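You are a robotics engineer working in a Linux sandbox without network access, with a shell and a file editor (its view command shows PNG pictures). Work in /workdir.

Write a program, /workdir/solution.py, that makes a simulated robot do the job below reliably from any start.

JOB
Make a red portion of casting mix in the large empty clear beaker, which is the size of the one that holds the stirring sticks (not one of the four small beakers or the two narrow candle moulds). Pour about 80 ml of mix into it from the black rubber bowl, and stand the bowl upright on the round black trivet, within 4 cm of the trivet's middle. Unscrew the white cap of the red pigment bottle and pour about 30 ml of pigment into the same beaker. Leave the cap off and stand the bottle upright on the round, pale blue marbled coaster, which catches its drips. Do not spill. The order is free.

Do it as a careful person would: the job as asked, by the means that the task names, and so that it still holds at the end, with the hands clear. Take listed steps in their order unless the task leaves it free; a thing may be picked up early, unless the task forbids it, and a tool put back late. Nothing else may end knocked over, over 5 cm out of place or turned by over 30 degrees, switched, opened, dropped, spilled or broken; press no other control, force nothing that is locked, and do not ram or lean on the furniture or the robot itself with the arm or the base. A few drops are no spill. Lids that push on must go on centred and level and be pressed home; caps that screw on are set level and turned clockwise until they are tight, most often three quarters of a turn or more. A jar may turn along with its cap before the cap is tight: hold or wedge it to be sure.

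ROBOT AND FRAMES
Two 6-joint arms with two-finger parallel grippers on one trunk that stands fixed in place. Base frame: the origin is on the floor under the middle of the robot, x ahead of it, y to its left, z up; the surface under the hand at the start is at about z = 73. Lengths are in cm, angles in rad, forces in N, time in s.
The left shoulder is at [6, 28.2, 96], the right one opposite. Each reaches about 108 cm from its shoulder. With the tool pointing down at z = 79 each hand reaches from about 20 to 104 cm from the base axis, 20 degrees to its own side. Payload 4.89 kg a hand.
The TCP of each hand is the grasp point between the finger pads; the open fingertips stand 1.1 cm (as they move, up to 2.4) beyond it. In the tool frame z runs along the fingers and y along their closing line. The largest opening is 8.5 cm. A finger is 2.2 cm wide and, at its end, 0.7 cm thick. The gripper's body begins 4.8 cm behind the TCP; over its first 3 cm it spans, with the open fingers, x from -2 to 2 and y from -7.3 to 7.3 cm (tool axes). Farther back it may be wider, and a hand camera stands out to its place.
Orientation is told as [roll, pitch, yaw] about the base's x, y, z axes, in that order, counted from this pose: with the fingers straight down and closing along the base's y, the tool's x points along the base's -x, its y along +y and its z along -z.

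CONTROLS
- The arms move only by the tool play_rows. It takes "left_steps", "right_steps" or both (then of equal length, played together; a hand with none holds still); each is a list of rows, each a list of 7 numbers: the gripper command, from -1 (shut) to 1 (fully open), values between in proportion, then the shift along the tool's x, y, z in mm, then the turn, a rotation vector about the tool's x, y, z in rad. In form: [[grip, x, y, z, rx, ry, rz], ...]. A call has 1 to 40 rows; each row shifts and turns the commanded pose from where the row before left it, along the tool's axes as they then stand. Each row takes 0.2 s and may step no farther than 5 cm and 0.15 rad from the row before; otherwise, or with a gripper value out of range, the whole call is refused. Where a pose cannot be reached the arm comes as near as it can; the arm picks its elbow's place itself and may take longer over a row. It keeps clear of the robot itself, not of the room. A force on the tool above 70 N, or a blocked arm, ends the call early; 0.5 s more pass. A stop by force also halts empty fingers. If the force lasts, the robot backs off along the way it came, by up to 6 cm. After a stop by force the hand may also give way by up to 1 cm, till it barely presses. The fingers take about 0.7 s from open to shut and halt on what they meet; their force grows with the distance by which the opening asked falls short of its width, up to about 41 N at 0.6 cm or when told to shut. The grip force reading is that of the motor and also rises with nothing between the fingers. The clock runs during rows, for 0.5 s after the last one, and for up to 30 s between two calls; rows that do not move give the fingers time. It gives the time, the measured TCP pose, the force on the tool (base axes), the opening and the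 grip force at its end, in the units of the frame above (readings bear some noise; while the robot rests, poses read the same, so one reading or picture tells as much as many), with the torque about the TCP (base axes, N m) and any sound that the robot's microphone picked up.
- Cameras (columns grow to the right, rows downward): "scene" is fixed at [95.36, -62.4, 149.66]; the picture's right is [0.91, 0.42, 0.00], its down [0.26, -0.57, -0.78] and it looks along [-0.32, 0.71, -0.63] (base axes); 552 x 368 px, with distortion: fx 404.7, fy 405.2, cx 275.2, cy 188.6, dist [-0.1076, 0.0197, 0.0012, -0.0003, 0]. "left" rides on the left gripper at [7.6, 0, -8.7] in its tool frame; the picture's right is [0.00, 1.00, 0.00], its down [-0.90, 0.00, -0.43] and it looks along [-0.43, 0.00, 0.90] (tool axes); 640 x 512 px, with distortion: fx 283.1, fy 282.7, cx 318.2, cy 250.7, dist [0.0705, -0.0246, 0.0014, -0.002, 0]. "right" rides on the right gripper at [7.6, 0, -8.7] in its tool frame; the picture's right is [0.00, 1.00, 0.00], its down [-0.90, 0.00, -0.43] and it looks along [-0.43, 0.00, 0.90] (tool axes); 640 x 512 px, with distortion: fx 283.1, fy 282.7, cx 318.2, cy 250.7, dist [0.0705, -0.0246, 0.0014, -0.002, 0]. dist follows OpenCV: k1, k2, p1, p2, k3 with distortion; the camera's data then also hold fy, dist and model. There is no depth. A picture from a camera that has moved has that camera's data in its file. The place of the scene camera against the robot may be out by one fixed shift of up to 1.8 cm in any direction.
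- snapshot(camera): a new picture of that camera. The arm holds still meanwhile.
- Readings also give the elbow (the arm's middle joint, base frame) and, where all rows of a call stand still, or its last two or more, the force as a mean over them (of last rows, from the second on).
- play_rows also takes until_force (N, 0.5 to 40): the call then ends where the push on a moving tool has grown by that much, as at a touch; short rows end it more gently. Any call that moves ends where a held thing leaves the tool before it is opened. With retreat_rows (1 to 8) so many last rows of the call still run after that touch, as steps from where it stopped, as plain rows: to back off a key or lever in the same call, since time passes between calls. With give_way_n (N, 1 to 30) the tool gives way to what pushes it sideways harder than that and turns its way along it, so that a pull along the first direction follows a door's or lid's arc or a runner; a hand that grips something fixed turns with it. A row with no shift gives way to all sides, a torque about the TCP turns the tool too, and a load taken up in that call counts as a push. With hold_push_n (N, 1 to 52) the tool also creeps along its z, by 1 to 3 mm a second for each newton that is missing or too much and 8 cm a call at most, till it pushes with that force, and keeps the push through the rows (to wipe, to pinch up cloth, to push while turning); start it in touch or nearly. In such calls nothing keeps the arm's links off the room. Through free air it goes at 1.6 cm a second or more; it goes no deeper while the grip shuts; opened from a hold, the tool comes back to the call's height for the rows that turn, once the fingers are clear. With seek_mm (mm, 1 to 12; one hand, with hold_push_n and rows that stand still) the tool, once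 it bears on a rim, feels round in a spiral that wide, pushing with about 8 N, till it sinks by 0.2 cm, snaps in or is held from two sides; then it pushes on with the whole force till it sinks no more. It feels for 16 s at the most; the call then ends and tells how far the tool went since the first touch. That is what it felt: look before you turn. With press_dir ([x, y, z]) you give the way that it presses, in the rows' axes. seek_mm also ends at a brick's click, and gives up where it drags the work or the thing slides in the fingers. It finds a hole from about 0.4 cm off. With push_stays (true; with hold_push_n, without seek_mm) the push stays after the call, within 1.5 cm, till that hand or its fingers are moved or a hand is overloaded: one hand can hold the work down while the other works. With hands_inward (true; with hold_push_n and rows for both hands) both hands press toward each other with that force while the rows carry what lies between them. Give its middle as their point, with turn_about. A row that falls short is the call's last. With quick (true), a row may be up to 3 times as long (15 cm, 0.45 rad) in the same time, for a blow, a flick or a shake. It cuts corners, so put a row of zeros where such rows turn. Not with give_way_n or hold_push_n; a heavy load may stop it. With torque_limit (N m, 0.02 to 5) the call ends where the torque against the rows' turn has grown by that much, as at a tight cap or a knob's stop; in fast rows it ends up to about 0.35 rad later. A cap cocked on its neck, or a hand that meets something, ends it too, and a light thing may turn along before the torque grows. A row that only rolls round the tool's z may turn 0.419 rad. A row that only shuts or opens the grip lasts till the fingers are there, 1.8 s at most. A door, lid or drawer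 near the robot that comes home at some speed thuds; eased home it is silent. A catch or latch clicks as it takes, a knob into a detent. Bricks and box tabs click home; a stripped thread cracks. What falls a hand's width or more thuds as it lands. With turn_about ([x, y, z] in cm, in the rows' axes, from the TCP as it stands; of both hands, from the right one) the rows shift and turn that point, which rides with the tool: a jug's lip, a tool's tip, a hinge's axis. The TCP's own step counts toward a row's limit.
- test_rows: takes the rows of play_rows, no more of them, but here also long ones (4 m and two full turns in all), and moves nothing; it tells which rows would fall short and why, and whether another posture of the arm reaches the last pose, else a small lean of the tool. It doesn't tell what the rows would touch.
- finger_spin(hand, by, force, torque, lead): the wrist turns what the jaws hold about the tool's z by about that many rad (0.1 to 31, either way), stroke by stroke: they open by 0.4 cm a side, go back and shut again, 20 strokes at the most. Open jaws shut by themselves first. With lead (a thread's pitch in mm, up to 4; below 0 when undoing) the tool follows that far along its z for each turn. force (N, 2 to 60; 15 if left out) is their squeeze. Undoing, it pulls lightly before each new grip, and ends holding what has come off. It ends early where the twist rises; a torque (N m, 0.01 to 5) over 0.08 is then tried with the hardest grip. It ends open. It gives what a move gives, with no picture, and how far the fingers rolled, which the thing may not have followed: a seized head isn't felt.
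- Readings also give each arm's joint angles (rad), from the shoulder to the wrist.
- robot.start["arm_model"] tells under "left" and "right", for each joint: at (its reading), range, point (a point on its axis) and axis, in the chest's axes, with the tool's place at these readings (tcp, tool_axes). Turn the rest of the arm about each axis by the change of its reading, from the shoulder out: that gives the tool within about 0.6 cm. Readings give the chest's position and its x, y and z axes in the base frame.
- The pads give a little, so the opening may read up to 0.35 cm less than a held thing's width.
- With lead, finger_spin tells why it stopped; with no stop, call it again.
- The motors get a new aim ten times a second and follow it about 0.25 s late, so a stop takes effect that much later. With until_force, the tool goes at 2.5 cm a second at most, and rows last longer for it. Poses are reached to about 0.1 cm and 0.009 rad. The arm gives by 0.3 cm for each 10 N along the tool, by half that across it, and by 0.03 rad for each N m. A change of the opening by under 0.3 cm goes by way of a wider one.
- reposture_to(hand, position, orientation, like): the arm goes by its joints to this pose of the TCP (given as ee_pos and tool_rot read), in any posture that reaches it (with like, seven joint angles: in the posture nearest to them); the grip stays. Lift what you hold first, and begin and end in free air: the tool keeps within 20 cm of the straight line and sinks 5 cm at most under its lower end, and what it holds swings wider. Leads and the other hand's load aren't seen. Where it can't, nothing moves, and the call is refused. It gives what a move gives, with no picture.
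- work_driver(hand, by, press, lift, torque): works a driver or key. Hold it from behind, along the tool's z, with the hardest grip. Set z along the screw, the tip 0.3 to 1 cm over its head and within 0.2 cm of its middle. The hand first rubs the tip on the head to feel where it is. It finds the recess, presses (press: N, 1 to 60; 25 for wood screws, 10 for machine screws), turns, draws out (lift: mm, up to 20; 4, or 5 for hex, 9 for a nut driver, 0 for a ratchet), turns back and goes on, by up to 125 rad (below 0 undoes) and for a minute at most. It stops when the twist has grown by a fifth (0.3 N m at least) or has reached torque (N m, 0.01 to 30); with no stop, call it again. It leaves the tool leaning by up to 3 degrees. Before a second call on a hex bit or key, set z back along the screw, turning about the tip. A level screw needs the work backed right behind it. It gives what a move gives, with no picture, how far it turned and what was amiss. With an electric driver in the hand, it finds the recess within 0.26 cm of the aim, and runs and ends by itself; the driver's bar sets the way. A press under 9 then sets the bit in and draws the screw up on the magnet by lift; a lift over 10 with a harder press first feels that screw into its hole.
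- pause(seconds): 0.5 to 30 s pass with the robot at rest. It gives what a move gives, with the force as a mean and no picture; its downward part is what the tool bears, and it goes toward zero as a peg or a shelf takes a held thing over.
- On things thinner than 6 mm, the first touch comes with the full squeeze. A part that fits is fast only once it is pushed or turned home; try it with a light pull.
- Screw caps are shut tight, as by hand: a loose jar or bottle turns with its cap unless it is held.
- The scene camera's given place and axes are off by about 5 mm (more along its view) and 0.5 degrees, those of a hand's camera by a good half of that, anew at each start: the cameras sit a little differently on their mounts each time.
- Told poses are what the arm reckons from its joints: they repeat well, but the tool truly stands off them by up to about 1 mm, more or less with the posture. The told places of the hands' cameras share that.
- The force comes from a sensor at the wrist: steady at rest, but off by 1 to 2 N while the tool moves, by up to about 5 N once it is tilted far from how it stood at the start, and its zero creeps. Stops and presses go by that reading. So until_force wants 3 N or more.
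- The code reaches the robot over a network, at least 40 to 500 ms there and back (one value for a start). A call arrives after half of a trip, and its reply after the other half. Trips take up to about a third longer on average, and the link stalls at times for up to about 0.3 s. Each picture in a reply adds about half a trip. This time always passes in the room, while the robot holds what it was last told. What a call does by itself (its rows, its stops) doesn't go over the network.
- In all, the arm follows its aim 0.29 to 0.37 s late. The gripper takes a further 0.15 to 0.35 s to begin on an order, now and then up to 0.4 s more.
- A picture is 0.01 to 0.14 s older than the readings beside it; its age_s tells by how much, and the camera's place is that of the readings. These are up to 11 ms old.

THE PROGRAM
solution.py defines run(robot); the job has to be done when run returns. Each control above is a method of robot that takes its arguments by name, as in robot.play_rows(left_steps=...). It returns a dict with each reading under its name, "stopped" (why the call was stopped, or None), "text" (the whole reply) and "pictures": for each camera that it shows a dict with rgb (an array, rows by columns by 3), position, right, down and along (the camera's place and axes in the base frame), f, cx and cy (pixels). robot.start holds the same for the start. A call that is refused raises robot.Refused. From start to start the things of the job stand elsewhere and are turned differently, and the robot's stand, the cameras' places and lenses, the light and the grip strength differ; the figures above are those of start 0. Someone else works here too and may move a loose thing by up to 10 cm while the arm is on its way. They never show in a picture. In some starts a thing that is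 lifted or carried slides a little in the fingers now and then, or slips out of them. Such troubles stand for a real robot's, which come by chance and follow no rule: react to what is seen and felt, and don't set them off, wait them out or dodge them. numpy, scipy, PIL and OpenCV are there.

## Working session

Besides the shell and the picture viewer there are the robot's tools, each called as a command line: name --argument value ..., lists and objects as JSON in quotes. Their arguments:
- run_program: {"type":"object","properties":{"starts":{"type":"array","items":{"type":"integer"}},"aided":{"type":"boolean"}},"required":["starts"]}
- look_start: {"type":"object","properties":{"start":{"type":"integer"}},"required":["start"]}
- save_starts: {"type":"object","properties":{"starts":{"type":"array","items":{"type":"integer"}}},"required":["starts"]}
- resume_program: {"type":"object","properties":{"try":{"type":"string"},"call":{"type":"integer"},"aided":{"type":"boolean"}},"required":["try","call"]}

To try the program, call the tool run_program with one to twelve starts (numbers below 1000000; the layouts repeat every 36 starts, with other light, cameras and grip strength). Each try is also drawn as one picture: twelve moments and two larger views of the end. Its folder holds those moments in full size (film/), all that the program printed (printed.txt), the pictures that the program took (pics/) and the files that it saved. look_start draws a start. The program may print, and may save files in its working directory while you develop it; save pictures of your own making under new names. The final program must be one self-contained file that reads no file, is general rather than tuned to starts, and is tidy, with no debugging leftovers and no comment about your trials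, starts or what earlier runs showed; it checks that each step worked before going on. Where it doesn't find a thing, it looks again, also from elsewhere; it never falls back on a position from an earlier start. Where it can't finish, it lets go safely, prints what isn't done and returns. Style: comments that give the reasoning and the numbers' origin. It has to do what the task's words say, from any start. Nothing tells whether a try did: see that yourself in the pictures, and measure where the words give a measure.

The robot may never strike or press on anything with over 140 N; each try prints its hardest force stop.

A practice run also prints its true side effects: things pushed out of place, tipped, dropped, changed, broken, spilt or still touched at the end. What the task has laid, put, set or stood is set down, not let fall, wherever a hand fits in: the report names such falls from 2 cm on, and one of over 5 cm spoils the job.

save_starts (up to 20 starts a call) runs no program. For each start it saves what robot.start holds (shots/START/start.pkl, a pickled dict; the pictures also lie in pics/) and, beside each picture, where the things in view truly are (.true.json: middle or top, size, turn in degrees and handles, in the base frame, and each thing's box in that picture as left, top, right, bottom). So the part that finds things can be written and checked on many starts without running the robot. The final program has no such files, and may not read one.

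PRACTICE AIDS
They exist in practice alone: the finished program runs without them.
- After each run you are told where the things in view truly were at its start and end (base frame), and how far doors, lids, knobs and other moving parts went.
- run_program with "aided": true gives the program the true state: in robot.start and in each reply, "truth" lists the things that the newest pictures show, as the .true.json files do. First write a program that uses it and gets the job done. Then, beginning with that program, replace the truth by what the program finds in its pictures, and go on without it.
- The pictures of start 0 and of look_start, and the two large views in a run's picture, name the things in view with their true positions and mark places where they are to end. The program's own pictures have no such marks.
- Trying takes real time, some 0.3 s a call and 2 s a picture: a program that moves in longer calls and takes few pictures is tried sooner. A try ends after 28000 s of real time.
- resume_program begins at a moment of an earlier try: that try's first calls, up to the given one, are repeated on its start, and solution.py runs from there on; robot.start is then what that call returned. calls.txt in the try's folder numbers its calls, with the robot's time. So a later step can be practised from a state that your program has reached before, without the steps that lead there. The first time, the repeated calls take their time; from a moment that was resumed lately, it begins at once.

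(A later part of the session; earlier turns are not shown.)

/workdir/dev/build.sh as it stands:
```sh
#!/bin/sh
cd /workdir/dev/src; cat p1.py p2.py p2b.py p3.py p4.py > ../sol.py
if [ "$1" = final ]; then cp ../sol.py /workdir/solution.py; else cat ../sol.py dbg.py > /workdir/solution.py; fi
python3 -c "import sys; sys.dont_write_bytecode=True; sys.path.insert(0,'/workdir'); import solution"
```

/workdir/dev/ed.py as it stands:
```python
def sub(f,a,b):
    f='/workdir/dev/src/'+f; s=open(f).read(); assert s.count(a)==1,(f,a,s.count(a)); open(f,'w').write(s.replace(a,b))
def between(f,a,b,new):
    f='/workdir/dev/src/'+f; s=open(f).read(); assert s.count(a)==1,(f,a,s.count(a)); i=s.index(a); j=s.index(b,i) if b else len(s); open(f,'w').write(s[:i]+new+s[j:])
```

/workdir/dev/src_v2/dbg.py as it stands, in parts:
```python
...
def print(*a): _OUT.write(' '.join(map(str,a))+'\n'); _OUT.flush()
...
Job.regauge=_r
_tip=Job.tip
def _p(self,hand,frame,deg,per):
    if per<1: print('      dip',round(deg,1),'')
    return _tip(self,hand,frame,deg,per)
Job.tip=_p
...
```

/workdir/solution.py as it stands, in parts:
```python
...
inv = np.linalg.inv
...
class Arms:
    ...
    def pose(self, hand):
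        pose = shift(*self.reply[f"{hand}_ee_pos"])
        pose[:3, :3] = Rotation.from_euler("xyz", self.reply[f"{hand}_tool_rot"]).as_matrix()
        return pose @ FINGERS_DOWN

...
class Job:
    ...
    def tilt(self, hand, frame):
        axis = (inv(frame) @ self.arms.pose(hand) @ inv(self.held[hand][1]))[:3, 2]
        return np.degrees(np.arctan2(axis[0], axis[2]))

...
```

run_program --starts '[216,218,219,221,222,224,226,227,229,230,232,236]'

```text
start 216: the program ran to its end; ended at 453 s after 230 calls; force stops 0; side effects: none; picture: runs/020_start216/film.png
truly, at the start (base frame, cm): rubber mixing bowl middle [82.2, -9.6, 80.3], turned -88.0 degrees; large beaker middle [46.7, 10.5, 77.9], turned -138.0 degrees; trivet top [45.7, -23.3, 74.4], turned 38.0 degrees; pigment bottle middle [77.0, 6.2, 78.0], turned -132.0 degrees; blue marbled coaster middle [94.3, 16.6, 73.5], turned 16.0 degrees; blue pigment cap middle [72.5, 31.5, 82.5], turned -95.0 degrees; yellow pigment cap middle [72.0, 21.5, 82.5], turned -80.0 degrees; pigment bottle middle [72.5, 31.5, 78.0], turned -95.0 degrees; pigment bottle middle [72.0, 21.5, 78.0], turned -80.0 degrees; trivet middle [45.7, -23.3, 73.7], turned 38.0 degrees; small beaker middle [69.9, 40.8, 76.7], turned -80.0 degrees; power button middle [71.8, -14.4, 74.8], slid to -0.0 (shut 0.0, open 0.1); tare button middle [73.4, -14.7, 75.1], slid to -0.0 (shut 0.0, open 0.1); red pigment cap middle [77.0, 6.2, 82.5], turned -132.0 degrees; timer button middle [71.5, -5.6, 74.8], slid to -0.0 (shut 0.0, open 0.1); unit button middle [73.1, -5.2, 75.1], slid to -0.0 (shut 0.0, open 0.1)
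truly, at the end (base frame, cm): rubber mixing bowl middle [45.6, -23.4, 78.8], turned -119.0 degrees; large beaker middle [46.7, 10.5, 77.9], turned -138.0 degrees; trivet top [45.7, -23.3, 74.4], turned 38.0 degrees; pigment bottle middle [94.4, 16.7, 79.0], turned 58.0 degrees; blue marbled coaster middle [94.3, 16.6, 73.5], turned 17.0 degrees; stirring stick middle [71.8, -43.9, 80.4], turned -81.0 degrees; stirring stick middle [72.4, -45.3, 80.4], turned -50.0 degrees; stirring stick middle [71.9, -42.5, 80.4], turned -111.0 degrees; stirring stick middle [73.5, -46.1, 80.4], turned -21.0 degrees; stirring stick middle [72.8, -41.2, 80.4], turned -143.0 degrees; pillar candle mould middle [70.0, -54.0, 78.0], turned -90.0 degrees; stirring stick middle [74.9, -46.2, 80.4], turned 8.0 degrees; small beaker middle [71.1, 48.8, 76.7], turned -105.0 degrees; stirring stick middle [74.1, -40.7, 80.4], turned -173.0 degrees; small beaker middle [69.9, 40.8, 76.7], turned -80.0 degrees; blue pigment cap middle [72.5, 31.5, 82.5], turned -95.0 degrees
truly, parts that move: power button slides from 0 (shut) to 1 (open) mm: -0 at the start, -0 to -0 on the way, -0 at the end; tare button slides from 0 (shut) to 1 (open) mm: -0 at the start, -0 to -0 on the way, -0 at the end; timer button slides from 0 (shut) to 1 (open) mm: -0 at the start, -0 to -0 on the way, -0 at the end; unit button slides from 0 (shut) to 1 (open) mm: -0 at the start, -0 to -0 on the way, -0 at the end; dial turns from 0 (shut) to 355 (open) degrees: 0 at the start, 0 to 0 on the way, 0 at the end; pail handle turns from 122 (shut) to 0 (open) degrees: 122 at the start, 122 to 122 on the way, 122 at the end
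Done, with 79 ml of mix and 31 ml of pigment.

start 218: the program ran to its end; ended at 519 s after 245 calls; force stops 0; side effects: none; picture: runs/020_start218/film.png
truly, at the start (base frame, cm): rubber mixing bowl middle [67.2, -4.6, 80.3], turned -88.0 degrees; large beaker middle [28.9, 2.8, 77.9], turned -58.0 degrees; trivet top [33.9, -16.1, 74.4], turned -7.0 degrees; pigment bottle middle [49.3, -7.1, 78.0], turned 6.0 degrees; blue marbled coaster middle [87.9, 15.1, 73.5], turned -138.0 degrees; yellow pigment cap middle [57.0, 26.5, 82.5], turned -80.0 degrees; stirring stick middle [62.1, -39.5, 80.4], turned 70.0 degrees; stirring stick middle [61.2, -40.7, 80.4], turned 38.0 degrees; stirring stick middle [62.2, -38.1, 80.4], turned 99.0 degrees; stirring stick middle [61.7, -36.8, 80.4], turned 128.0 degrees; stirring stick middle [59.9, -41.2, 80.4], turned 8.0 degrees; stirring stick middle [58.5, -41.1, 80.4], turned -21.0 degrees; stirring stick middle [60.5, -36.0, 80.4], turned 158.0 degrees; blue pigment cap middle [57.5, 36.5, 82.5], turned -95.0 degrees; red jar lid middle [78.5, -48.0, 81.2], turned -110.0 degrees; stirring stick middle [57.4, -40.3, 80.4], turned -50.0 degrees
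truly, at the end (base frame, cm): rubber mixing bowl middle [33.7, -16.2, 78.8], turned -97.0 degrees; large beaker middle [28.9, 2.8, 77.9], turned -58.0 degrees; pigment bottle middle [88.0, 15.2, 79.0], turned -3.0 degrees; blue marbled coaster middle [87.9, 15.1, 73.5], turned -138.0 degrees; blue pigment cap middle [57.5, 36.5, 82.5], turned -95.0 degrees; stirring stick middle [57.4, -40.3, 80.4], turned -50.0 degrees; stirring stick middle [56.8, -38.9, 80.4], turned -81.0 degrees; stirring stick middle [58.5, -41.1, 80.4], turned -21.0 degrees; stirring stick middle [59.9, -41.2, 80.4], turned 8.0 degrees; stirring stick middle [56.9, -37.5, 80.4], turned -111.0 degrees; pillar candle mould middle [55.0, -49.0, 78.0], turned -90.0 degrees; stirring stick middle [61.2, -40.7, 80.4], turned 38.0 degrees; stirring stick middle [57.8, -36.2, 80.4], turned -143.0 degrees; small beaker middle [55.0, 45.8, 76.7], turned -80.0 degrees; small beaker middle [56.1, 53.8, 76.7], turned -105.0 degrees; stirring stick middle [62.1, -39.5, 80.4], turned 70.0 degrees
truly, parts that move: tare button slides from 0 (shut) to 1 (open) mm: -0 at the start, -0 to -0 on the way, -0 at the end; power button slides from 0 (shut) to 1 (open) mm: -0 at the start, -0 to -0 on the way, -0 at the end; pail handle turns from 122 (shut) to 0 (open) degrees: 122 at the start, 122 to 122 on the way, 122 at the end; unit button slides from 0 (shut) to 1 (open) mm: -0 at the start, -0 to -0 on the way, -0 at the end; timer button slides from 0 (shut) to 1 (open) mm: -0 at the start, -0 to -0 on the way, -0 at the end; dial turns from 0 (shut) to 355 (open) degrees: 0 at the start, 0 to 0 on the way, 0 at the end
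Done, with 79 ml of mix and 29 ml of pigment.

start 219: the program ran to its end; ended at 443 s after 230 calls; force stops 0; side effects: none; picture: runs/020_start219/film.png
truly, at the start (base frame, cm): rubber mixing bowl middle [82.2, -4.6, 80.3], turned -88.0 degrees; large beaker middle [55.9, 20.1, 77.9], turned -102.0 degrees; trivet top [44.4, -36.4, 74.4], turned -37.0 degrees; pigment bottle middle [71.1, 12.9, 78.0], turned -3.0 degrees; blue marbled coaster middle [91.5, 18.2, 73.5], turned -19.0 degrees; yellow pigment cap middle [72.0, 26.5, 82.5], turned -80.0 degrees; blue pigment cap middle [72.5, 36.5, 82.5], turned -95.0 degrees; stirring stick middle [72.8, -36.2, 80.4], turned -143.0 degrees; stirring stick middle [71.9, -37.5, 80.4], turned -111.0 degrees; stirring stick middle [74.1, -35.7, 80.4], turned -173.0 degrees; power button middle [71.8, -9.4, 74.8], slid to -0.0 (shut 0.0, open 0.1); stirring stick middle [71.8, -38.9, 80.4], turned -81.0 degrees; tare button middle [73.4, -9.7, 75.1], slid to -0.0 (shut 0.0, open 0.1); stirring stick middle [75.5, -35.9, 80.4], turned 158.0 degrees; trivet middle [44.4, -36.4, 73.7], turned -37.0 degrees; stirring stick middle [72.4, -40.3, 80.4], turned -50.0 degrees
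truly, at the end (base frame, cm): rubber mixing bowl middle [44.1, -36.6, 78.8], turned -129.0 degrees; large beaker middle [55.9, 20.1, 77.9], turned -102.0 degrees; trivet top [44.4, -36.4, 74.4], turned -37.0 degrees; pigment bottle middle [91.7, 18.3, 79.0], turned -14.0 degrees; blue marbled coaster middle [91.5, 18.2, 73.5], turned -19.0 degrees; trivet middle [44.4, -36.4, 73.7], turned -37.0 degrees; blue pigment cap middle [72.5, 36.5, 82.5], turned -95.0 degrees; stirring stick middle [71.8, -38.9, 80.4], turned -81.0 degrees; stirring stick middle [72.4, -40.3, 80.4], turned -50.0 degrees; pillar candle mould middle [70.0, -49.0, 78.0], turned -90.0 degrees; stirring stick middle [71.9, -37.5, 80.4], turned -111.0 degrees; stirring stick middle [73.5, -41.1, 80.4], turned -21.0 degrees; small beaker middle [69.9, 45.8, 76.7], turned -80.0 degrees; small beaker middle [71.1, 53.8, 76.7], turned -105.0 degrees; stirring stick middle [72.8, -36.2, 80.4], turned -143.0 degrees; stirring stick middle [74.9, -41.2, 80.4], turned 8.0 degrees
truly, parts that move: power button slides from 0 (shut) to 1 (open) mm: -0 at the start, -0 to -0 on the way, -0 at the end; tare button slides from 0 (shut) to 1 (open) mm: -0 at the start, -0 to -0 on the way, -0 at the end; timer button slides from 0 (shut) to 1 (open) mm: -0 at the start, -0 to -0 on the way, -0 at the end; unit button slides from 0 (shut) to 1 (open) mm: -0 at the start, -0 to -0 on the way, -0 at the end; dial turns from 0 (shut) to 355 (open) degrees: 0 at the start, 0 to 0 on the way, 0 at the end
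Done, with 78 ml of mix and 30 ml of pigment.

start 221: the program ran to its end; ended at 571 s after 252 calls; force stops 0; side effects: none; picture: runs/020_start221/film.png
truly, at the start (base frame, cm): rubber mixing bowl middle [92.2, 0.4, 80.3], turned -88.0 degrees; large beaker middle [60.8, 17.6, 77.9], turned -122.0 degrees; trivet top [59.9, -13.0, 74.4], turned -160.0 degrees; pigment bottle middle [72.0, 20.0, 78.0], turned -90.0 degrees; blue marbled coaster middle [104.5, 18.1, 73.5], turned -22.0 degrees; trivet middle [59.9, -13.0, 73.7], turned -160.0 degrees; stirring stick middle [81.9, -32.5, 80.4], turned -111.0 degrees; stirring stick middle [82.8, -31.2, 80.4], turned -143.0 degrees; stirring stick middle [81.8, -33.9, 80.4], turned -81.0 degrees; stirring stick middle [84.1, -30.7, 80.4], turned -174.0 degrees; stirring stick middle [82.4, -35.3, 80.4], turned -50.0 degrees; stirring stick middle [85.5, -31.0, 80.4], turned 158.0 degrees; stirring stick middle [83.5, -36.1, 80.4], turned -21.0 degrees; stirring stick middle [86.7, -31.8, 80.4], turned 128.0 degrees; stirring stick middle [84.9, -36.2, 80.4], turned 8.0 degrees; stirring stick middle [87.2, -33.1, 80.4], turned 99.0 degrees
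truly, at the end (base frame, cm): rubber mixing bowl middle [59.7, -13.2, 78.8], turned -138.0 degrees; large beaker middle [60.8, 17.6, 77.9], turned -122.0 degrees; trivet top [59.9, -13.0, 74.4], turned -160.0 degrees; pigment bottle middle [104.6, 17.9, 79.0], turned 112.0 degrees; blue marbled coaster middle [104.5, 18.1, 73.5], turned -22.0 degrees
truly, parts that move: timer button slides from 0 (shut) to 1 (open) mm: -0 at the start, -0 to -0 on the way, -0 at the end; power button slides from 0 (shut) to 1 (open) mm: -0 at the start, -0 to -0 on the way, -0 at the end; unit button slides from 0 (shut) to 1 (open) mm: -0 at the start, -0 to -0 on the way, -0 at the end; tare button slides from 0 (shut) to 1 (open) mm: -0 at the start, -0 to -0 on the way, -0 at the end
Done, with 83 ml of mix and 34 ml of pigment.

start 222: the program ran to its end; ended at 551 s after 242 calls; force stops 0; side effects: none; picture: runs/020_start222/film.png
truly, at the start (base frame, cm): rubber mixing bowl middle [92.2, -4.6, 80.3], turned -88.0 degrees; large beaker middle [54.5, 6.4, 77.9], turned 9.0 degrees; trivet top [59.0, -19.3, 74.4], turned -130.0 degrees; pigment bottle middle [72.0, 15.0, 78.0], turned -90.0 degrees; blue marbled coaster middle [85.0, 10.9, 73.5], turned 105.0 degrees; stirring stick middle [81.9, -37.5, 80.4], turned -111.0 degrees; stirring stick middle [82.8, -36.2, 80.4], turned -143.0 degrees; stirring stick middle [81.8, -38.9, 80.4], turned -81.0 degrees; stirring stick middle [84.1, -35.7, 80.4], turned -174.0 degrees; stirring stick middle [82.4, -40.3, 80.4], turned -50.0 degrees; stirring stick middle [85.5, -36.0, 80.4], turned 158.0 degrees; stirring stick middle [83.5, -41.1, 80.4], turned -21.0 degrees; red pigment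 cap middle [72.0, 15.0, 82.5], turned -90.0 degrees; stirring stick middle [86.7, -36.8, 80.4], turned 128.0 degrees; trivet middle [59.0, -19.3, 73.7], turned -130.0 degrees; stirring stick middle [84.9, -41.2, 80.4], turned 8.0 degrees
truly, at the end (base frame, cm): rubber mixing bowl middle [58.9, -19.4, 78.8], turned -127.0 degrees; large beaker middle [54.5, 6.4, 77.9], turned 9.0 degrees; trivet top [59.0, -19.3, 74.4], turned -130.0 degrees; pigment bottle middle [85.2, 10.8, 79.0], turned -97.0 degrees; blue marbled coaster middle [85.0, 10.9, 73.5], turned 105.0 degrees
truly, parts that move: power button slides from 0 (shut) to 1 (open) mm: -0 at the start, -0 to -0 on the way, -0 at the end; tare button slides from 0 (shut) to 1 (open) mm: -0 at the start, -0 to -0 on the way, -0 at the end; timer button slides from 0 (shut) to 1 (open) mm: -0 at the start, -0 to -0 on the way, -0 at the end; unit button slides from 0 (shut) to 1 (open) mm: -0 at the start, -0 to -0 on the way, -0 at the end
Done, with 83 ml of mix and 36 ml of pigment.

start 224: the program ran to its end; ended at 467 s after 230 calls; force stops 0; side effects: none; picture: runs/020_start224/film.png
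truly, at the start (base frame, cm): rubber mixing bowl middle [87.2, -4.6, 80.3], turned -88.0 degrees; large beaker middle [63.9, 7.0, 77.9], turned -58.0 degrees; trivet top [63.2, -25.7, 74.4], turned -1.0 degrees; pigment bottle middle [67.6, 17.4, 78.0], turned 92.0 degrees; blue marbled coaster middle [101.9, 23.5, 73.5], turned -113.0 degrees; red pigment cap middle [67.6, 17.4, 82.5], turned 92.0 degrees; yellow pigment cap middle [77.0, 26.5, 82.5], turned -80.0 degrees; blue pigment cap middle [77.5, 36.5, 82.5], turned -95.0 degrees; trivet middle [63.2, -25.7, 73.7], turned -1.0 degrees; pigment bottle middle [77.0, 26.5, 78.0], turned -80.0 degrees; pigment bottle middle [77.5, 36.5, 78.0], turned -95.0 degrees; stirring stick middle [77.8, -36.2, 80.4], turned -143.0 degrees; stirring stick middle [76.9, -37.5, 80.4], turned -111.0 degrees
truly, at the end (base frame, cm): rubber mixing bowl middle [63.0, -25.8, 78.8], turned -116.0 degrees; large beaker middle [63.9, 7.0, 77.9], turned -58.0 degrees; pigment bottle middle [101.9, 23.3, 79.0], turned 67.0 degrees; blue marbled coaster middle [101.9, 23.5, 73.5], turned -113.0 degrees; stirring stick middle [76.8, -38.9, 80.4], turned -81.0 degrees; pillar candle mould middle [75.0, -49.0, 78.0], turned -90.0 degrees; stirring stick middle [77.4, -40.3, 80.4], turned -50.0 degrees; blue pigment cap middle [77.5, 36.5, 82.5], turned -95.0 degrees; stirring stick middle [76.9, -37.5, 80.4], turned -111.0 degrees; small beaker middle [74.9, 45.8, 76.7], turned -80.0 degrees; stirring stick middle [78.5, -41.1, 80.4], turned -21.0 degrees; tabbed wick middle [71.6, -62.7, 74.0], turned 91.0 degrees; small beaker middle [76.1, 53.8, 76.7], turned -105.0 degrees; stirring stick middle [77.8, -36.2, 80.4], turned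 -143.0 degrees; stirring stick middle [79.9, -41.2, 80.4], turned 8.0 degrees; trivet middle [63.2, -25.7, 73.7], turned -1.0 degrees
truly, parts that move: power button slides from 0 (shut) to 1 (open) mm: -0 at the start, -0 to -0 on the way, -0 at the end; tare button slides from 0 (shut) to 1 (open) mm: -0 at the start, -0 to -0 on the way, -0 at the end; timer button slides from 0 (shut) to 1 (open) mm: -0 at the start, -0 to -0 on the way, -0 at the end; unit button slides from 0 (shut) to 1 (open) mm: -0 at the start, -0 to -0 on the way, -0 at the end; pail handle turns from 122 (shut) to 0 (open) degrees: 122 at the start, 122 to 122 on the way, 122 at the end
Done, with 79 ml of mix and 29 ml of pigment.

start 226: the program ran to its end; ended at 499 s after 242 calls; force stops 0; side effects: none; picture: runs/020_start226/film.png
truly, at the start (base frame, cm): rubber mixing bowl middle [82.2, -4.6, 80.3], turned -88.0 degrees; large beaker middle [58.3, 24.2, 77.9], turned -39.0 degrees; trivet top [44.4, -33.6, 74.4], turned -82.0 degrees; pigment bottle middle [72.1, 14.0, 78.0], turned -110.0 degrees; blue marbled coaster middle [96.9, -4.5, 73.5], turned -46.0 degrees; yellow pigment cap middle [72.0, 26.5, 82.5], turned -80.0 degrees; blue pigment cap middle [72.5, 36.5, 82.5], turned -95.0 degrees; red pigment cap middle [72.1, 14.0, 82.5], turned -110.0 degrees; trivet middle [44.4, -33.6, 73.7], turned -82.0 degrees; stirring stick middle [72.8, -36.2, 80.4], turned -143.0 degrees; stirring stick middle [71.9, -37.5, 80.4], turned -111.0 degrees; stirring stick middle [71.8, -38.9, 80.4], turned -81.0 degrees; stirring stick middle [74.1, -35.7, 80.4], turned -174.0 degrees; stirring stick middle [72.4, -40.3, 80.4], turned -50.0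 degrees; stirring stick middle [75.5, -36.0, 80.4], turned 158.0 degrees; pigment bottle middle [72.0, 26.5, 78.0], turned -80.0 degrees
truly, at the end (base frame, cm): rubber mixing bowl middle [44.1, -33.6, 78.8], turned -128.0 degrees; large beaker middle [58.3, 24.2, 77.9], turned -39.0 degrees; trivet top [44.4, -33.6, 74.4], turned -82.0 degrees; pigment bottle middle [97.1, -4.5, 79.0], turned 180.0 degrees; blue marbled coaster middle [96.9, -4.5, 73.5], turned -46.0 degrees; trivet middle [44.4, -33.6, 73.7], turned -82.0 degrees; stirring stick middle [71.8, -38.9, 80.4], turned -81.0 degrees; stirring stick middle [72.4, -40.3, 80.4], turned -50.0 degrees; blue pigment cap middle [72.5, 36.5, 82.5], turned -95.0 degrees; pillar candle mould middle [70.0, -49.0, 78.0], turned -90.0 degrees; stirring stick middle [71.9, -37.5, 80.4], turned -111.0 degrees; stirring stick middle [73.5, -41.1, 80.4], turned -21.0 degrees; small beaker middle [70.0, 45.8, 76.7], turned -80.0 degrees; stirring stick middle [72.8, -36.2, 80.4], turned -143.0 degrees; stirring stick middle [74.9, -41.2, 80.4], turned 8.0 degrees; tabbed wick middle [66.6, -62.7, 74.0], turned 91.0 degrees
truly, parts that move: power button slides from 0 (shut) to 1 (open) mm: -0 at the start, -0 to -0 on the way, -0 at the end; tare button slides from 0 (shut) to 1 (open) mm: -0 at the start, -0 to -0 on the way, -0 at the end; timer button slides from 0 (shut) to 1 (open) mm: -0 at the start, -0 to -0 on the way, -0 at the end; unit button slides from 0 (shut) to 1 (open) mm: -0 at the start, -0 to -0 on the way, -0 at the end
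Done, with 81 ml of mix and 29 ml of pigment.

start 227: the program ran to its end; ended at 435 s after 231 calls; force stops 0; side effects: none; picture: runs/020_start227/film.png
truly, at the start (base frame, cm): rubber mixing bowl middle [92.2, -4.6, 80.3], turned -88.0 degrees; large beaker middle [55.1, 0.8, 77.9], turned 146.0 degrees; trivet top [57.0, -18.0, 74.4], turned -161.0 degrees; pigment bottle middle [84.5, 11.4, 78.0], turned 39.0 degrees; blue marbled coaster middle [96.5, 9.6, 73.5], turned -33.0 degrees; yellow pigment cap middle [82.0, 26.5, 82.5], turned -80.0 degrees; trivet middle [57.0, -18.0, 73.7], turned -161.0 degrees; blue pigment cap middle [82.5, 36.5, 82.5], turned -95.0 degrees; red pigment cap middle [84.5, 11.4, 82.5], turned 39.0 degrees; pigment bottle middle [82.0, 26.5, 78.0], turned -80.0 degrees
truly, at the end (base frame, cm): rubber mixing bowl middle [57.1, -18.2, 78.8], turned -119.0 degrees; large beaker middle [55.0, 0.8, 77.9], turned 146.0 degrees; trivet top [57.0, -18.0, 74.4], turned -161.0 degrees; pigment bottle middle [96.4, 9.6, 79.0], turned -30.0 degrees; blue marbled coaster middle [96.5, 9.6, 73.5], turned -33.0 degrees
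truly, parts that move: power button slides from 0 (shut) to 1 (open) mm: -0 at the start, -0 to -0 on the way, -0 at the end; tare button slides from 0 (shut) to 1 (open) mm: -0 at the start, -0 to -0 on the way, -0 at the end; timer button slides from 0 (shut) to 1 (open) mm: -0 at the start, -0 to -0 on the way, -0 at the end; unit button slides from 0 (shut) to 1 (open) mm: -0 at the start, -0 to -0 on the way, -0 at the end
Done, with 77 ml of mix and 28 ml of pigment.

start 229: the program ran to its end; ended at 524 s after 246 calls; force stops 0; side effects: none; picture: runs/020_start229/film.png
truly, at the start (base frame, cm): rubber mixing bowl middle [92.2, -9.6, 80.3], turned -88.0 degrees; large beaker middle [70.2, 10.5, 77.9], turned 65.0 degrees; trivet top [64.2, -48.9, 74.4], turned 61.0 degrees; pigment bottle middle [82.3, 8.0, 78.0], turned 171.0 degrees; blue marbled coaster middle [99.5, 12.1, 73.5], turned 147.0 degrees; stirring stick middle [81.9, -42.5, 80.4], turned -111.0 degrees; stirring stick middle [82.8, -41.2, 80.4], turned -143.0 degrees; stirring stick middle [81.8, -43.9, 80.4], turned -81.0 degrees; stirring stick middle [84.1, -40.7, 80.4], turned -174.0 degrees; stirring stick middle [82.4, -45.3, 80.4], turned -50.0 degrees; trivet middle [64.2, -48.9, 73.7], turned 61.0 degrees; stirring stick middle [85.5, -41.0, 80.4], turned 158.0 degrees; stirring stick middle [83.5, -46.1, 80.4], turned -21.0 degrees; stirring stick middle [86.7, -41.8, 80.4], turned 128.0 degrees; stirring stick middle [84.9, -46.2, 80.4], turned 8.0 degrees; yellow pigment cap middle [82.0, 21.5, 82.5], turned -80.0 degrees
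truly, at the end (base frame, cm): rubber mixing bowl middle [64.2, -48.8, 78.8], turned -79.0 degrees; large beaker middle [70.2, 10.5, 77.9], turned 65.0 degrees; trivet top [64.2, -48.9, 74.4], turned 61.0 degrees; pigment bottle middle [99.5, 11.8, 79.0], turned -32.0 degrees; blue marbled coaster middle [99.5, 12.1, 73.5], turned 147.0 degrees; trivet middle [64.2, -48.9, 73.7], turned 61.0 degrees; dial middle [64.0, 78.0, 77.8], turned to 0.0 degrees (shut 0.0, open 355.0)
truly, parts that move: dial turns from 0 (shut) to 355 (open) degrees: 0 at the start, 0 to 0 on the way, 0 at the end; power button slides from 0 (shut) to 1 (open) mm: -0 at the start, -0 to -0 on the way, -0 at the end; tare button slides from 0 (shut) to 1 (open) mm: -0 at the start, -0 to -0 on the way, -0 at the end; timer button slides from 0 (shut) to 1 (open) mm: -0 at the start, -0 to -0 on the way, -0 at the end; unit button slides from 0 (shut) to 1 (open) mm: -0 at the start, -0 to -0 on the way, -0 at the end; pail handle turns from 122 (shut) to 0 (open) degrees: 122 at the start, 122 to 122 on the way, 122 at the end
Done, with 76 ml of mix and 31 ml of pigment.

start 230: the program ran to its end; ended at 480 s after 230 calls; force stops 0; side effects: none; picture: runs/020_start230/film.png
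truly, at the start (base frame, cm): rubber mixing bowl middle [72.2, 0.4, 80.3], turned -88.0 degrees; large beaker middle [33.5, 3.6, 77.9], turned -113.0 degrees; trivet top [34.7, -21.6, 74.4], turned -33.0 degrees; pigment bottle middle [57.5, 20.5, 78.0], turned 89.0 degrees; blue marbled coaster middle [92.8, 17.9, 73.5], turned 44.0 degrees; blue pigment cap middle [62.5, 41.5, 82.5], turned -95.0 degrees; yellow pigment cap middle [62.0, 31.5, 82.5], turned -80.0 degrees; stirring stick middle [62.8, -31.2, 80.4], turned -143.0 degrees; stirring stick middle [64.1, -30.7, 80.4], turned -174.0 degrees; stirring stick middle [61.9, -32.5, 80.4], turned -111.0 degrees; stirring stick middle [65.5, -31.0, 80.4], turned 158.0 degrees; stirring stick middle [61.8, -33.9, 80.4], turned -81.0 degrees; stirring stick middle [66.7, -31.8, 80.4], turned 128.0 degrees; stirring stick middle [62.4, -35.3, 80.4], turned -50.0 degrees; red pigment cap middle [57.5, 20.5, 82.5], turned 89.0 degrees; stirring stick middle [67.2, -33.1, 80.4], turned 99.0 degrees
truly, at the end (base frame, cm): rubber mixing bowl middle [34.6, -21.8, 78.8], turned -118.0 degrees; large beaker middle [33.5, 3.6, 77.9], turned -113.0 degrees; trivet top [34.7, -21.6, 74.4], turned -33.0 degrees; pigment bottle middle [93.0, 18.0, 79.0], turned 99.0 degrees; blue marbled coaster middle [92.8, 17.9, 73.5], turned 44.0 degrees; blue pigment cap middle [62.5, 41.5, 82.5], turned -95.0 degrees; small beaker middle [60.0, 50.8, 76.7], turned -80.0 degrees; pillar candle mould middle [60.0, -44.0, 78.0], turned -90.0 degrees; stirring stick middle [62.4, -35.3, 80.4], turned -50.0 degrees; yellow pigment cap middle [62.0, 31.5, 82.5], turned -80.0 degrees; stirring stick middle [63.5, -36.1, 80.4], turned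 -21.0 degrees; stirring stick middle [61.8, -33.9, 80.4], turned -81.0 degrees; tabbed wick middle [56.6, -57.7, 74.0], turned 91.0 degrees; small beaker middle [61.1, 58.8, 76.7], turned -105.0 degrees; stirring stick middle [64.9, -36.2, 80.4], turned 8.0 degrees; pigment bottle middle [62.5, 41.5, 78.0], turned -95.0 degrees
truly, parts that move: unit button slides from 0 (shut) to 1 (open) mm: -0 at the start, -0 to -0 on the way, -0 at the end; tare button slides from 0 (shut) to 1 (open) mm: -0 at the start, -0 to -0 on the way, -0 at the end; timer button slides from 0 (shut) to 1 (open) mm: -0 at the start, -0 to -0 on the way, -0 at the end; power button slides from 0 (shut) to 1 (open) mm: -0 at the start, -0 to -0 on the way, -0 at the end
Done, with 81 ml of mix and 28 ml of pigment.

start 232: the program ran to its end; ended at 458 s after 230 calls; force stops 0; side effects: none; picture: runs/020_start232/film.png
truly, at the start (base frame, cm): rubber mixing bowl middle [87.2, -9.6, 80.3], turned -88.0 degrees; large beaker middle [50.8, 4.1, 77.9], turned -95.0 degrees; trivet top [58.6, -19.0, 74.4], turned 105.0 degrees; pigment bottle middle [72.2, 4.9, 78.0], turned 40.0 degrees; blue marbled coaster middle [102.7, -8.6, 73.5], turned 117.0 degrees; trivet middle [58.6, -19.0, 73.7], turned 105.0 degrees; yellow pigment cap middle [77.0, 21.5, 82.5], turned -80.0 degrees; red pigment cap middle [72.2, 4.9, 82.5], turned 40.0 degrees; blue pigment cap middle [77.5, 31.5, 82.5], turned -95.0 degrees; stirring stick middle [77.8, -41.2, 80.4], turned -143.0 degrees; stirring stick middle [76.9, -42.5, 80.4], turned -111.0 degrees; stirring stick middle [79.1, -40.7, 80.4], turned -174.0 degrees; stirring stick middle [76.8, -43.9, 80.4],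 turned -81.0 degrees; power button middle [76.8, -14.4, 74.8], slid to -0.0 (shut 0.0, open 0.1)
truly, at the end (base frame, cm): rubber mixing bowl middle [58.4, -19.0, 78.8], turned -129.0 degrees; large beaker middle [50.8, 4.1, 77.9], turned -95.0 degrees; pigment bottle middle [102.8, -8.6, 79.0], turned 9.0 degrees; blue marbled coaster middle [102.7, -8.6, 73.5], turned 117.0 degrees; stirring stick middle [76.8, -43.9, 80.4], turned -81.0 degrees; stirring stick middle [77.4, -45.3, 80.4], turned -50.0 degrees; stirring stick middle [76.9, -42.5, 80.4], turned -111.0 degrees; stirring stick middle [78.5, -46.1, 80.4], turned -21.0 degrees; dial middle [59.0, 78.0, 77.8], turned to 0.0 degrees (shut 0.0, open 355.0); pillar candle mould middle [75.0, -54.0, 78.0], turned -90.0 degrees; stirring stick middle [77.8, -41.2, 80.4], turned -143.0 degrees; small beaker middle [76.1, 48.8, 76.7], turned -105.0 degrees; stirring stick middle [79.9, -46.2, 80.4], turned 8.0 degrees; small beaker middle [75.0, 40.8, 76.7], turned -80.0 degrees; stirring stick middle [79.1, -40.7, 80.4], turned -174.0 degrees; blue pigment cap middle [77.5, 31.5, 82.5], turned -95.0 degrees
truly, parts that move: power button slides from 0 (shut) to 1 (open) mm: -0 at the start, -0 to -0 on the way, -0 at the end; dial turns from 0 (shut) to 355 (open) degrees: 0 at the start, 0 to 0 on the way, 0 at the end; tare button slides from 0 (shut) to 1 (open) mm: -0 at the start, -0 to -0 on the way, -0 at the end; timer button slides from 0 (shut) to 1 (open) mm: -0 at the start, -0 to -0 on the way, -0 at the end; unit button slides from 0 (shut) to 1 (open) mm: -0 at the start, -0 to -0 on the way, -0 at the end
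Done, with 82 ml of mix and 32 ml of pigment.

start 236: the program ran to its end; ended at 517 s after 236 calls; force stops 0; side effects: none; picture: runs/020_start236/film.png
truly, at the start (base frame, cm): rubber mixing bowl middle [57.8, 9.6, 80.3], turned 92.0 degrees; large beaker middle [92.5, -7.9, 77.9], turned 35.0 degrees; trivet top [92.0, 20.3, 74.4], turned 24.0 degrees; pigment bottle middle [66.3, -4.4, 78.0], turned 108.0 degrees; blue marbled coaster middle [29.6, -15.0, 73.5], turned -121.0 degrees; yellow pigment cap middle [68.0, -21.5, 82.5], turned 100.0 degrees; blue pigment cap middle [67.5, -31.5, 82.5], turned 85.0 degrees; pigment bottle middle [68.0, -21.5, 78.0], turned 100.0 degrees; red pigment cap middle [66.3, -4.4, 82.5], turned 108.0 degrees; pigment bottle middle [67.5, -31.5, 78.0], turned 85.0 degrees; steel measuring jug middle [51.2, 27.2, 79.9], turned 114.0 degrees; small beaker middle [60.1, -39.8, 76.7], turned 115.0 degrees; small beaker middle [70.1, -40.8, 76.7], turned 100.0 degrees; ribbed scale mat middle [57.6, 9.5, 75.8], turned 92.0 degrees; small beaker middle [59.5, -48.3, 76.7], turned 90.0 degrees; stirring stick middle [64.5, 40.9, 80.4], turned -22.0 degrees
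truly, at the end (base frame, cm): rubber mixing bowl middle [92.0, 20.2, 78.8], turned 156.0 degrees; large beaker middle [92.5, -7.9, 77.9], turned 35.0 degrees; trivet top [92.0, 20.3, 74.4], turned 23.0 degrees; pigment bottle middle [29.7, -15.2, 79.0], turned -102.0 degrees; blue marbled coaster middle [29.6, -15.0, 73.5], turned -121.0 degrees; red jar lid middle [46.5, 53.0, 81.2], turned 70.0 degrees; yellow jar lid middle [37.0, 56.5, 81.2], turned 65.0 degrees; pail handle middle [28.6, -48.3, 84.9], turned to 122.0 degrees (shut 122.0, open 0.0); orange jar lid middle [47.5, 62.0, 81.2], turned 82.0 degrees; powder pail middle [35.0, -46.0, 82.5], turned 110.0 degrees; wax pellet jar middle [46.5, 53.0, 77.3], turned 70.0 degrees; green jar lid middle [38.0, 65.5, 81.2], turned 90.0 degrees; wax pellet jar middle [37.0, 56.5, 77.3], turned 65.0 degrees; stirring stick middle [62.9, 44.4, 80.4], turned -110.0 degrees; stirring stick middle [62.8, 43.1, 80.4], turned -81.0 degrees; stirring stick middle [63.8, 45.7, 80.4], turned -142.0 degrees
truly, parts that move: pail handle turns from 122 (shut) to 0 (open) degrees: 122 at the start, 122 to 122 on the way, 122 at the end; tare button slides from 0 (shut) to 1 (open) mm: -0 at the start, -0 to -0 on the way, -0 at the end; power button slides from 0 (shut) to 1 (open) mm: -0 at the start, -0 to -0 on the way, -0 at the end; unit button slides from 0 (shut) to 1 (open) mm: -0 at the start, -0 to -0 on the way, -0 at the end; timer button slides from 0 (shut) to 1 (open) mm: -0 at the start, -0 to -0 on the way, -0 at the end
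Done, with 77 ml of mix and 28 ml of pigment.
```

```bash
cd /workdir/runs/020_start222; ls; ls pics | tail -24 | tr '\n' ' '; tail -85 calls.txt | head -45 | cut -c1-150; f=$(ls pics/*.json | tail -1); cat $f | tr -d ' \n'
```

```text
calls.txt
film
film.png
pics
printed.txt
solution.py
263_left.json 263_left.png 264_right.json 264_right.png 266_left.json 266_left.png 267_right.json 267_right.png 269_left.json 269_left.png 270_right.json 270_right.png 272_left.json 272_left.png 273_right.json 273_right.png 275_left.json 275_left.png 276_right.json 276_right.png 278_left.json 278_left.png 279_right.json 279_right.png 158 354.4 s snapshot
159 354.9 s snapshot
160 358.9 s play_rows
161 359.2 s snapshot
162 359.7 s snapshot
163 363.3 s play_rows
164 372.2 s play_rows
165 372.6 s snapshot
166 375.4 s play_rows
167 375.7 s snapshot
168 381.0 s play_rows
169 383.4 s play_rows
170 386.3 s play_rows
171 386.8 s snapshot
172 393.2 s play_rows
173 396.9 s play_rows
174 397.2 s snapshot
175 400.0 s play_rows
176 400.3 s snapshot
177 400.9 s snapshot
178 407.8 s play_rows
179 410.2 s pause
180 410.6 s snapshot
181 411.1 s snapshot
182 416.3 s play_rows
183 419.6 s pause
184 422.6 s play_rows
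185 425.0 s pause
186 425.3 s snapshot
187 425.9 s snapshot
188 432.1 s play_rows
189 435.5 s pause
190 438.8 s play_rows
191 441.2 s pause
192 441.6 s snapshot
193 442.1 s snapshot
194 448.8 s play_rows
195 452.1 s pause
196 455.6 s play_rows
197 457.9 s pause
198 458.3 s snapshot
199 458.9 s snapshot
200 465.4 s play_rows
201 468.8 s pause
202 472.2 s play_rows
{"position":[79.45,-39.19,113.62],"right":[-0.9401,0.3407,0.0031],"down":[0.3087,0.8482,0.4305],"along":[0.144,0.4056,-0.9026],"f":283.1,"cx":318.2,"cy":250.7,"fy":282.7,"dist":[0.0705,-0.0246,0.0014,-0.002,0],"model":"radial","age_s":0.037}
```

View /workdir/runs/020_start222/film.png

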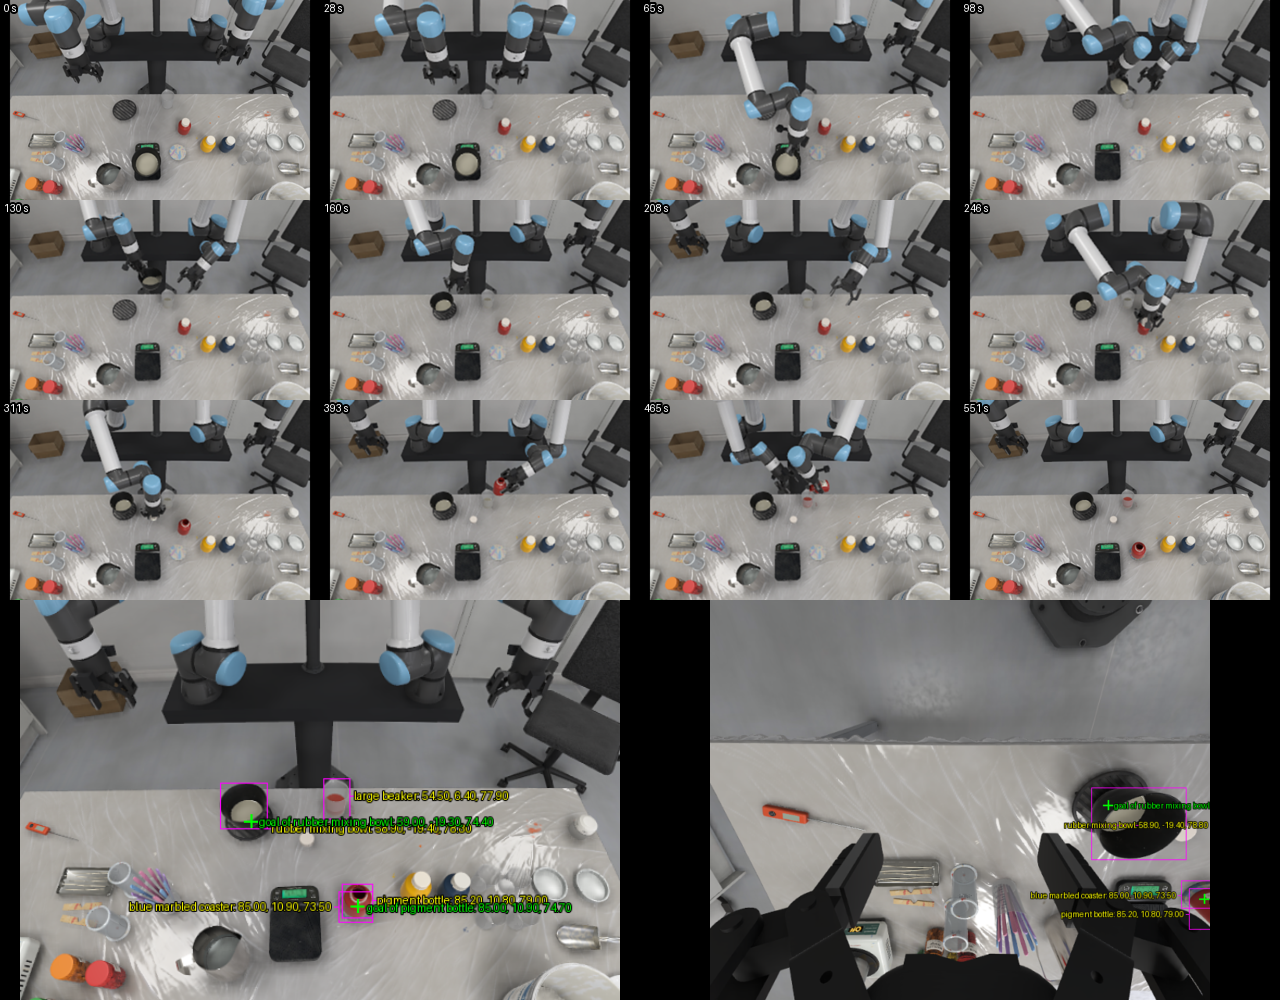

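```bash
cd /workdir/dev; cp /workdir/solution.py /workdir/dev/final_020.py; python3 - <<'E'
from ed import *
sub('dbg.py','''    if per<1: print('      dip',round(deg,1),'')
    return _tip(self,hand,frame,deg,per)''','''    r=_tip(self,hand,frame,deg,per)
    if per<1:
        if _G0.get('n')!=self.held[hand][0].name: _G0.update(n=self.held[hand][0].name,g=self.held[hand][1])
        ax=(inv(frame)@self.arms.pose(hand)@inv(_G0['g']))[:3,2]
        print('      dip',round(deg,1),'reached',round(self.tilt(hand,frame),2),'by first grasp',np.degrees(np.arctan2(ax[0],ax[2])).round(2))
    return r''')
sub('dbg.py','_tip=Job.tip\n','_tip=Job.tip; _G0={}\n')
E
./build.sh; python3 rep.py 014 0 | cut -c1-170; python3 rep.py 017 0 | cut -c1-170
```

```text
== 014_start108 END 432.1 {bowl: 80.1, bottle: 30.2}  47.9:52 50.5:80 (79) 79.2:84 84.3:109 stops 7
    
== 014_start110 END 616.7 {bowl: 83.2, bottle: 30.4}  47.9:46 51.4:74 51.9:83 (83) 79.2:95 83.0:113 stops 8
    
== 014_start124 END 497.9 {bowl: 78.2, bottle: 28.2}  47.9:56 50.5:73 51.2:78 (78) 79.2:89 83.1:107 stops 7
    
== 014_start125 END 462.4 {bowl: 80.1, bottle: 29.5}  47.9:42 52.1:80 (77) 79.2:87 82.2:107 stops 7
    
== 014_start130 END 468.3 {bowl: 78.2, bottle: 31.0}  47.9:49 51.3:78 (81) 79.2:96 82.5:108 83.2:113 stops 7
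    
== 014_start131 END 818.5 {bowl: 76.9, bottle: 0.0}  47.9:47 51.6:76 stops 1
    
== 014_start132 END 457.8 {bowl: 88.3, bottle: 29.2}  47.9:48 51.3:74 51.9:88 (84) 79.2:87 80.6:97 84.1:113 stops 7
    
== 014_start134 END 422.7 {bowl: 78.2, bottle: 32.1}  47.9:40 52.4:78 (76) 79.2:79 80.7:87 84.7:109 stops 7
    
== 014_start140 END 468.9 {bowl: 76.9, bottle: 28.4}  47.9:35 52.8:76 (83) 79.2:92 83.5:111 stops 7
    
== 017_start147 END 540.6 {bowl: 78.8, bottle: 28.0}  47.9:52 50.7:78 (74) 79.2:86 83.0:102 stops 7
== 017_start150 END 452.4 {bowl: 76.3, bottle: 30.7}  47.9:44 51.9:76 (75) 79.2:82 84.0:106 stops 7
== 017_start153 END 965.2 {bowl: 82.6, bottle: 31.9}  47.9:37 52.7:82 (85) 79.2:93 83.9:117 stops 7
    
== 017_start154 END 490.4 {bowl: 76.3, bottle: 31.8}  47.9:35 52.8:76 (84) 79.2:93 83.2:116 stops 7
    
== 017_start155 END 522.2 {bowl: 76.9, bottle: 30.2}  47.9:52 50.7:76 (78) 79.2:85 84.0:105 84.8:109 stops 7
    
== 017_start156 END 491.3 {bowl: 79.4, bottle: 32.3}  47.9:42 52.2:79 (80) 79.2:80 81.0:88 85.6:113 stops 8
    
== 017_start158 END 463.5 {bowl: 81.3, bottle: 28.4}  47.9:42 52.1:81 (81) 79.2:90 83.7:110 stops 7
== 017_start163 END 570.5 {bowl: 77.5, bottle: 28.8}  47.9:47 50.8:77 (78) 79.2:97 80.6:107 stops 9
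    
== 017_start167 END 437.6 {bowl: 80.1, bottle: 31.3}  47.9:46 51.7:80 (73) 79.2:98 80.1:105 stops 7
== 017_start169 END 505.2 {bowl: 75.6, bottle: 28.7}  47.9:50 51.3:75 (75) 79.2:83 83.8:103 stops 7
    
== 017_start171 END 544.3 {bowl: 78.8, bottle: 28.1}  47.9:49 51.2:78 (76) 79.2:81 84.4:103 85.3:103 85.9:105 stops 7
== 017_start172 END 484.1 {bowl: 75.6, bottle: 27.8}  47.9:52 50.8:75 (70) 79.2:76 84.3:98 stops 7
    
```

run_program --starts '[221,222]' --aided true

```text
start 221: the program ran to its end; ended at 559 s after 246 calls; force stops 0; side effects: none; picture: runs/021_start221/film.png
truly, at the start (base frame, cm): rubber mixing bowl middle [92.2, 0.4, 80.3], turned -88.0 degrees; large beaker middle [60.8, 17.6, 77.9], turned -122.0 degrees; trivet top [59.9, -13.0, 74.4], turned -160.0 degrees; pigment bottle middle [72.0, 20.0, 78.0], turned -90.0 degrees; blue marbled coaster middle [104.5, 18.1, 73.5], turned -22.0 degrees; trivet middle [59.9, -13.0, 73.7], turned -160.0 degrees; stirring stick middle [81.9, -32.5, 80.4], turned -111.0 degrees; stirring stick middle [82.8, -31.2, 80.4], turned -143.0 degrees; stirring stick middle [81.8, -33.9, 80.4], turned -81.0 degrees; stirring stick middle [84.1, -30.7, 80.4], turned -174.0 degrees; stirring stick middle [82.4, -35.3, 80.4], turned -50.0 degrees; stirring stick middle [85.5, -31.0, 80.4], turned 158.0 degrees; stirring stick middle [83.5, -36.1, 80.4], turned -21.0 degrees; stirring stick middle [86.7, -31.8, 80.4], turned 128.0 degrees; stirring stick middle [84.9, -36.2, 80.4], turned 8.0 degrees; stirring stick middle [87.2, -33.1, 80.4], turned 99.0 degrees
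truly, at the end (base frame, cm): rubber mixing bowl middle [59.6, -13.2, 78.8], turned -138.0 degrees; large beaker middle [60.8, 17.6, 77.9], turned -122.0 degrees; trivet top [59.9, -13.0, 74.4], turned -160.0 degrees; pigment bottle middle [104.7, 18.0, 79.0], turned 132.0 degrees; blue marbled coaster middle [104.5, 18.1, 73.5], turned -22.0 degrees
truly, parts that move: timer button slides from 0 (shut) to 1 (open) mm: -0 at the start, -0 to -0 on the way, -0 at the end; power button slides from 0 (shut) to 1 (open) mm: -0 at the start, -0 to -0 on the way, -0 at the end; unit button slides from 0 (shut) to 1 (open) mm: -0 at the start, -0 to -0 on the way, -0 at the end; tare button slides from 0 (shut) to 1 (open) mm: -0 at the start, -0 to -0 on the way, -0 at the end

start 222: the program ran to its end; ended at 514 s after 230 calls; force stops 0; side effects: none; picture: runs/021_start222/film.png
truly, at the start (base frame, cm): rubber mixing bowl middle [92.2, -4.6, 80.3], turned -88.0 degrees; large beaker middle [54.5, 6.4, 77.9], turned 9.0 degrees; trivet top [59.0, -19.3, 74.4], turned -130.0 degrees; pigment bottle middle [72.0, 15.0, 78.0], turned -90.0 degrees; blue marbled coaster middle [85.0, 10.9, 73.5], turned 105.0 degrees; stirring stick middle [81.9, -37.5, 80.4], turned -111.0 degrees; stirring stick middle [82.8, -36.2, 80.4], turned -143.0 degrees; stirring stick middle [81.8, -38.9, 80.4], turned -81.0 degrees; stirring stick middle [84.1, -35.7, 80.4], turned -174.0 degrees; stirring stick middle [82.4, -40.3, 80.4], turned -50.0 degrees; stirring stick middle [85.5, -36.0, 80.4], turned 158.0 degrees; stirring stick middle [83.5, -41.1, 80.4], turned -21.0 degrees; red pigment cap middle [72.0, 15.0, 82.5], turned -90.0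 degrees; stirring stick middle [86.7, -36.8, 80.4], turned 128.0 degrees; trivet middle [59.0, -19.3, 73.7], turned -130.0 degrees; stirring stick middle [84.9, -41.2, 80.4], turned 8.0 degrees
truly, at the end (base frame, cm): rubber mixing bowl middle [58.8, -19.3, 78.8], turned -128.0 degrees; large beaker middle [54.5, 6.4, 77.9], turned 9.0 degrees; trivet top [59.0, -19.3, 74.4], turned -130.0 degrees; pigment bottle middle [85.2, 10.8, 79.0], turned -96.0 degrees; blue marbled coaster middle [85.0, 10.9, 73.5], turned 105.0 degrees
truly, parts that move: power button slides from 0 (shut) to 1 (open) mm: -0 at the start, -0 to -0 on the way, -0 at the end; tare button slides from 0 (shut) to 1 (open) mm: -0 at the start, -0 to -0 on the way, -0 at the end; timer button slides from 0 (shut) to 1 (open) mm: -0 at the start, -0 to -0 on the way, -0 at the end; unit button slides from 0 (shut) to 1 (open) mm: -0 at the start, -0 to -0 on the way, -0 at the end
```

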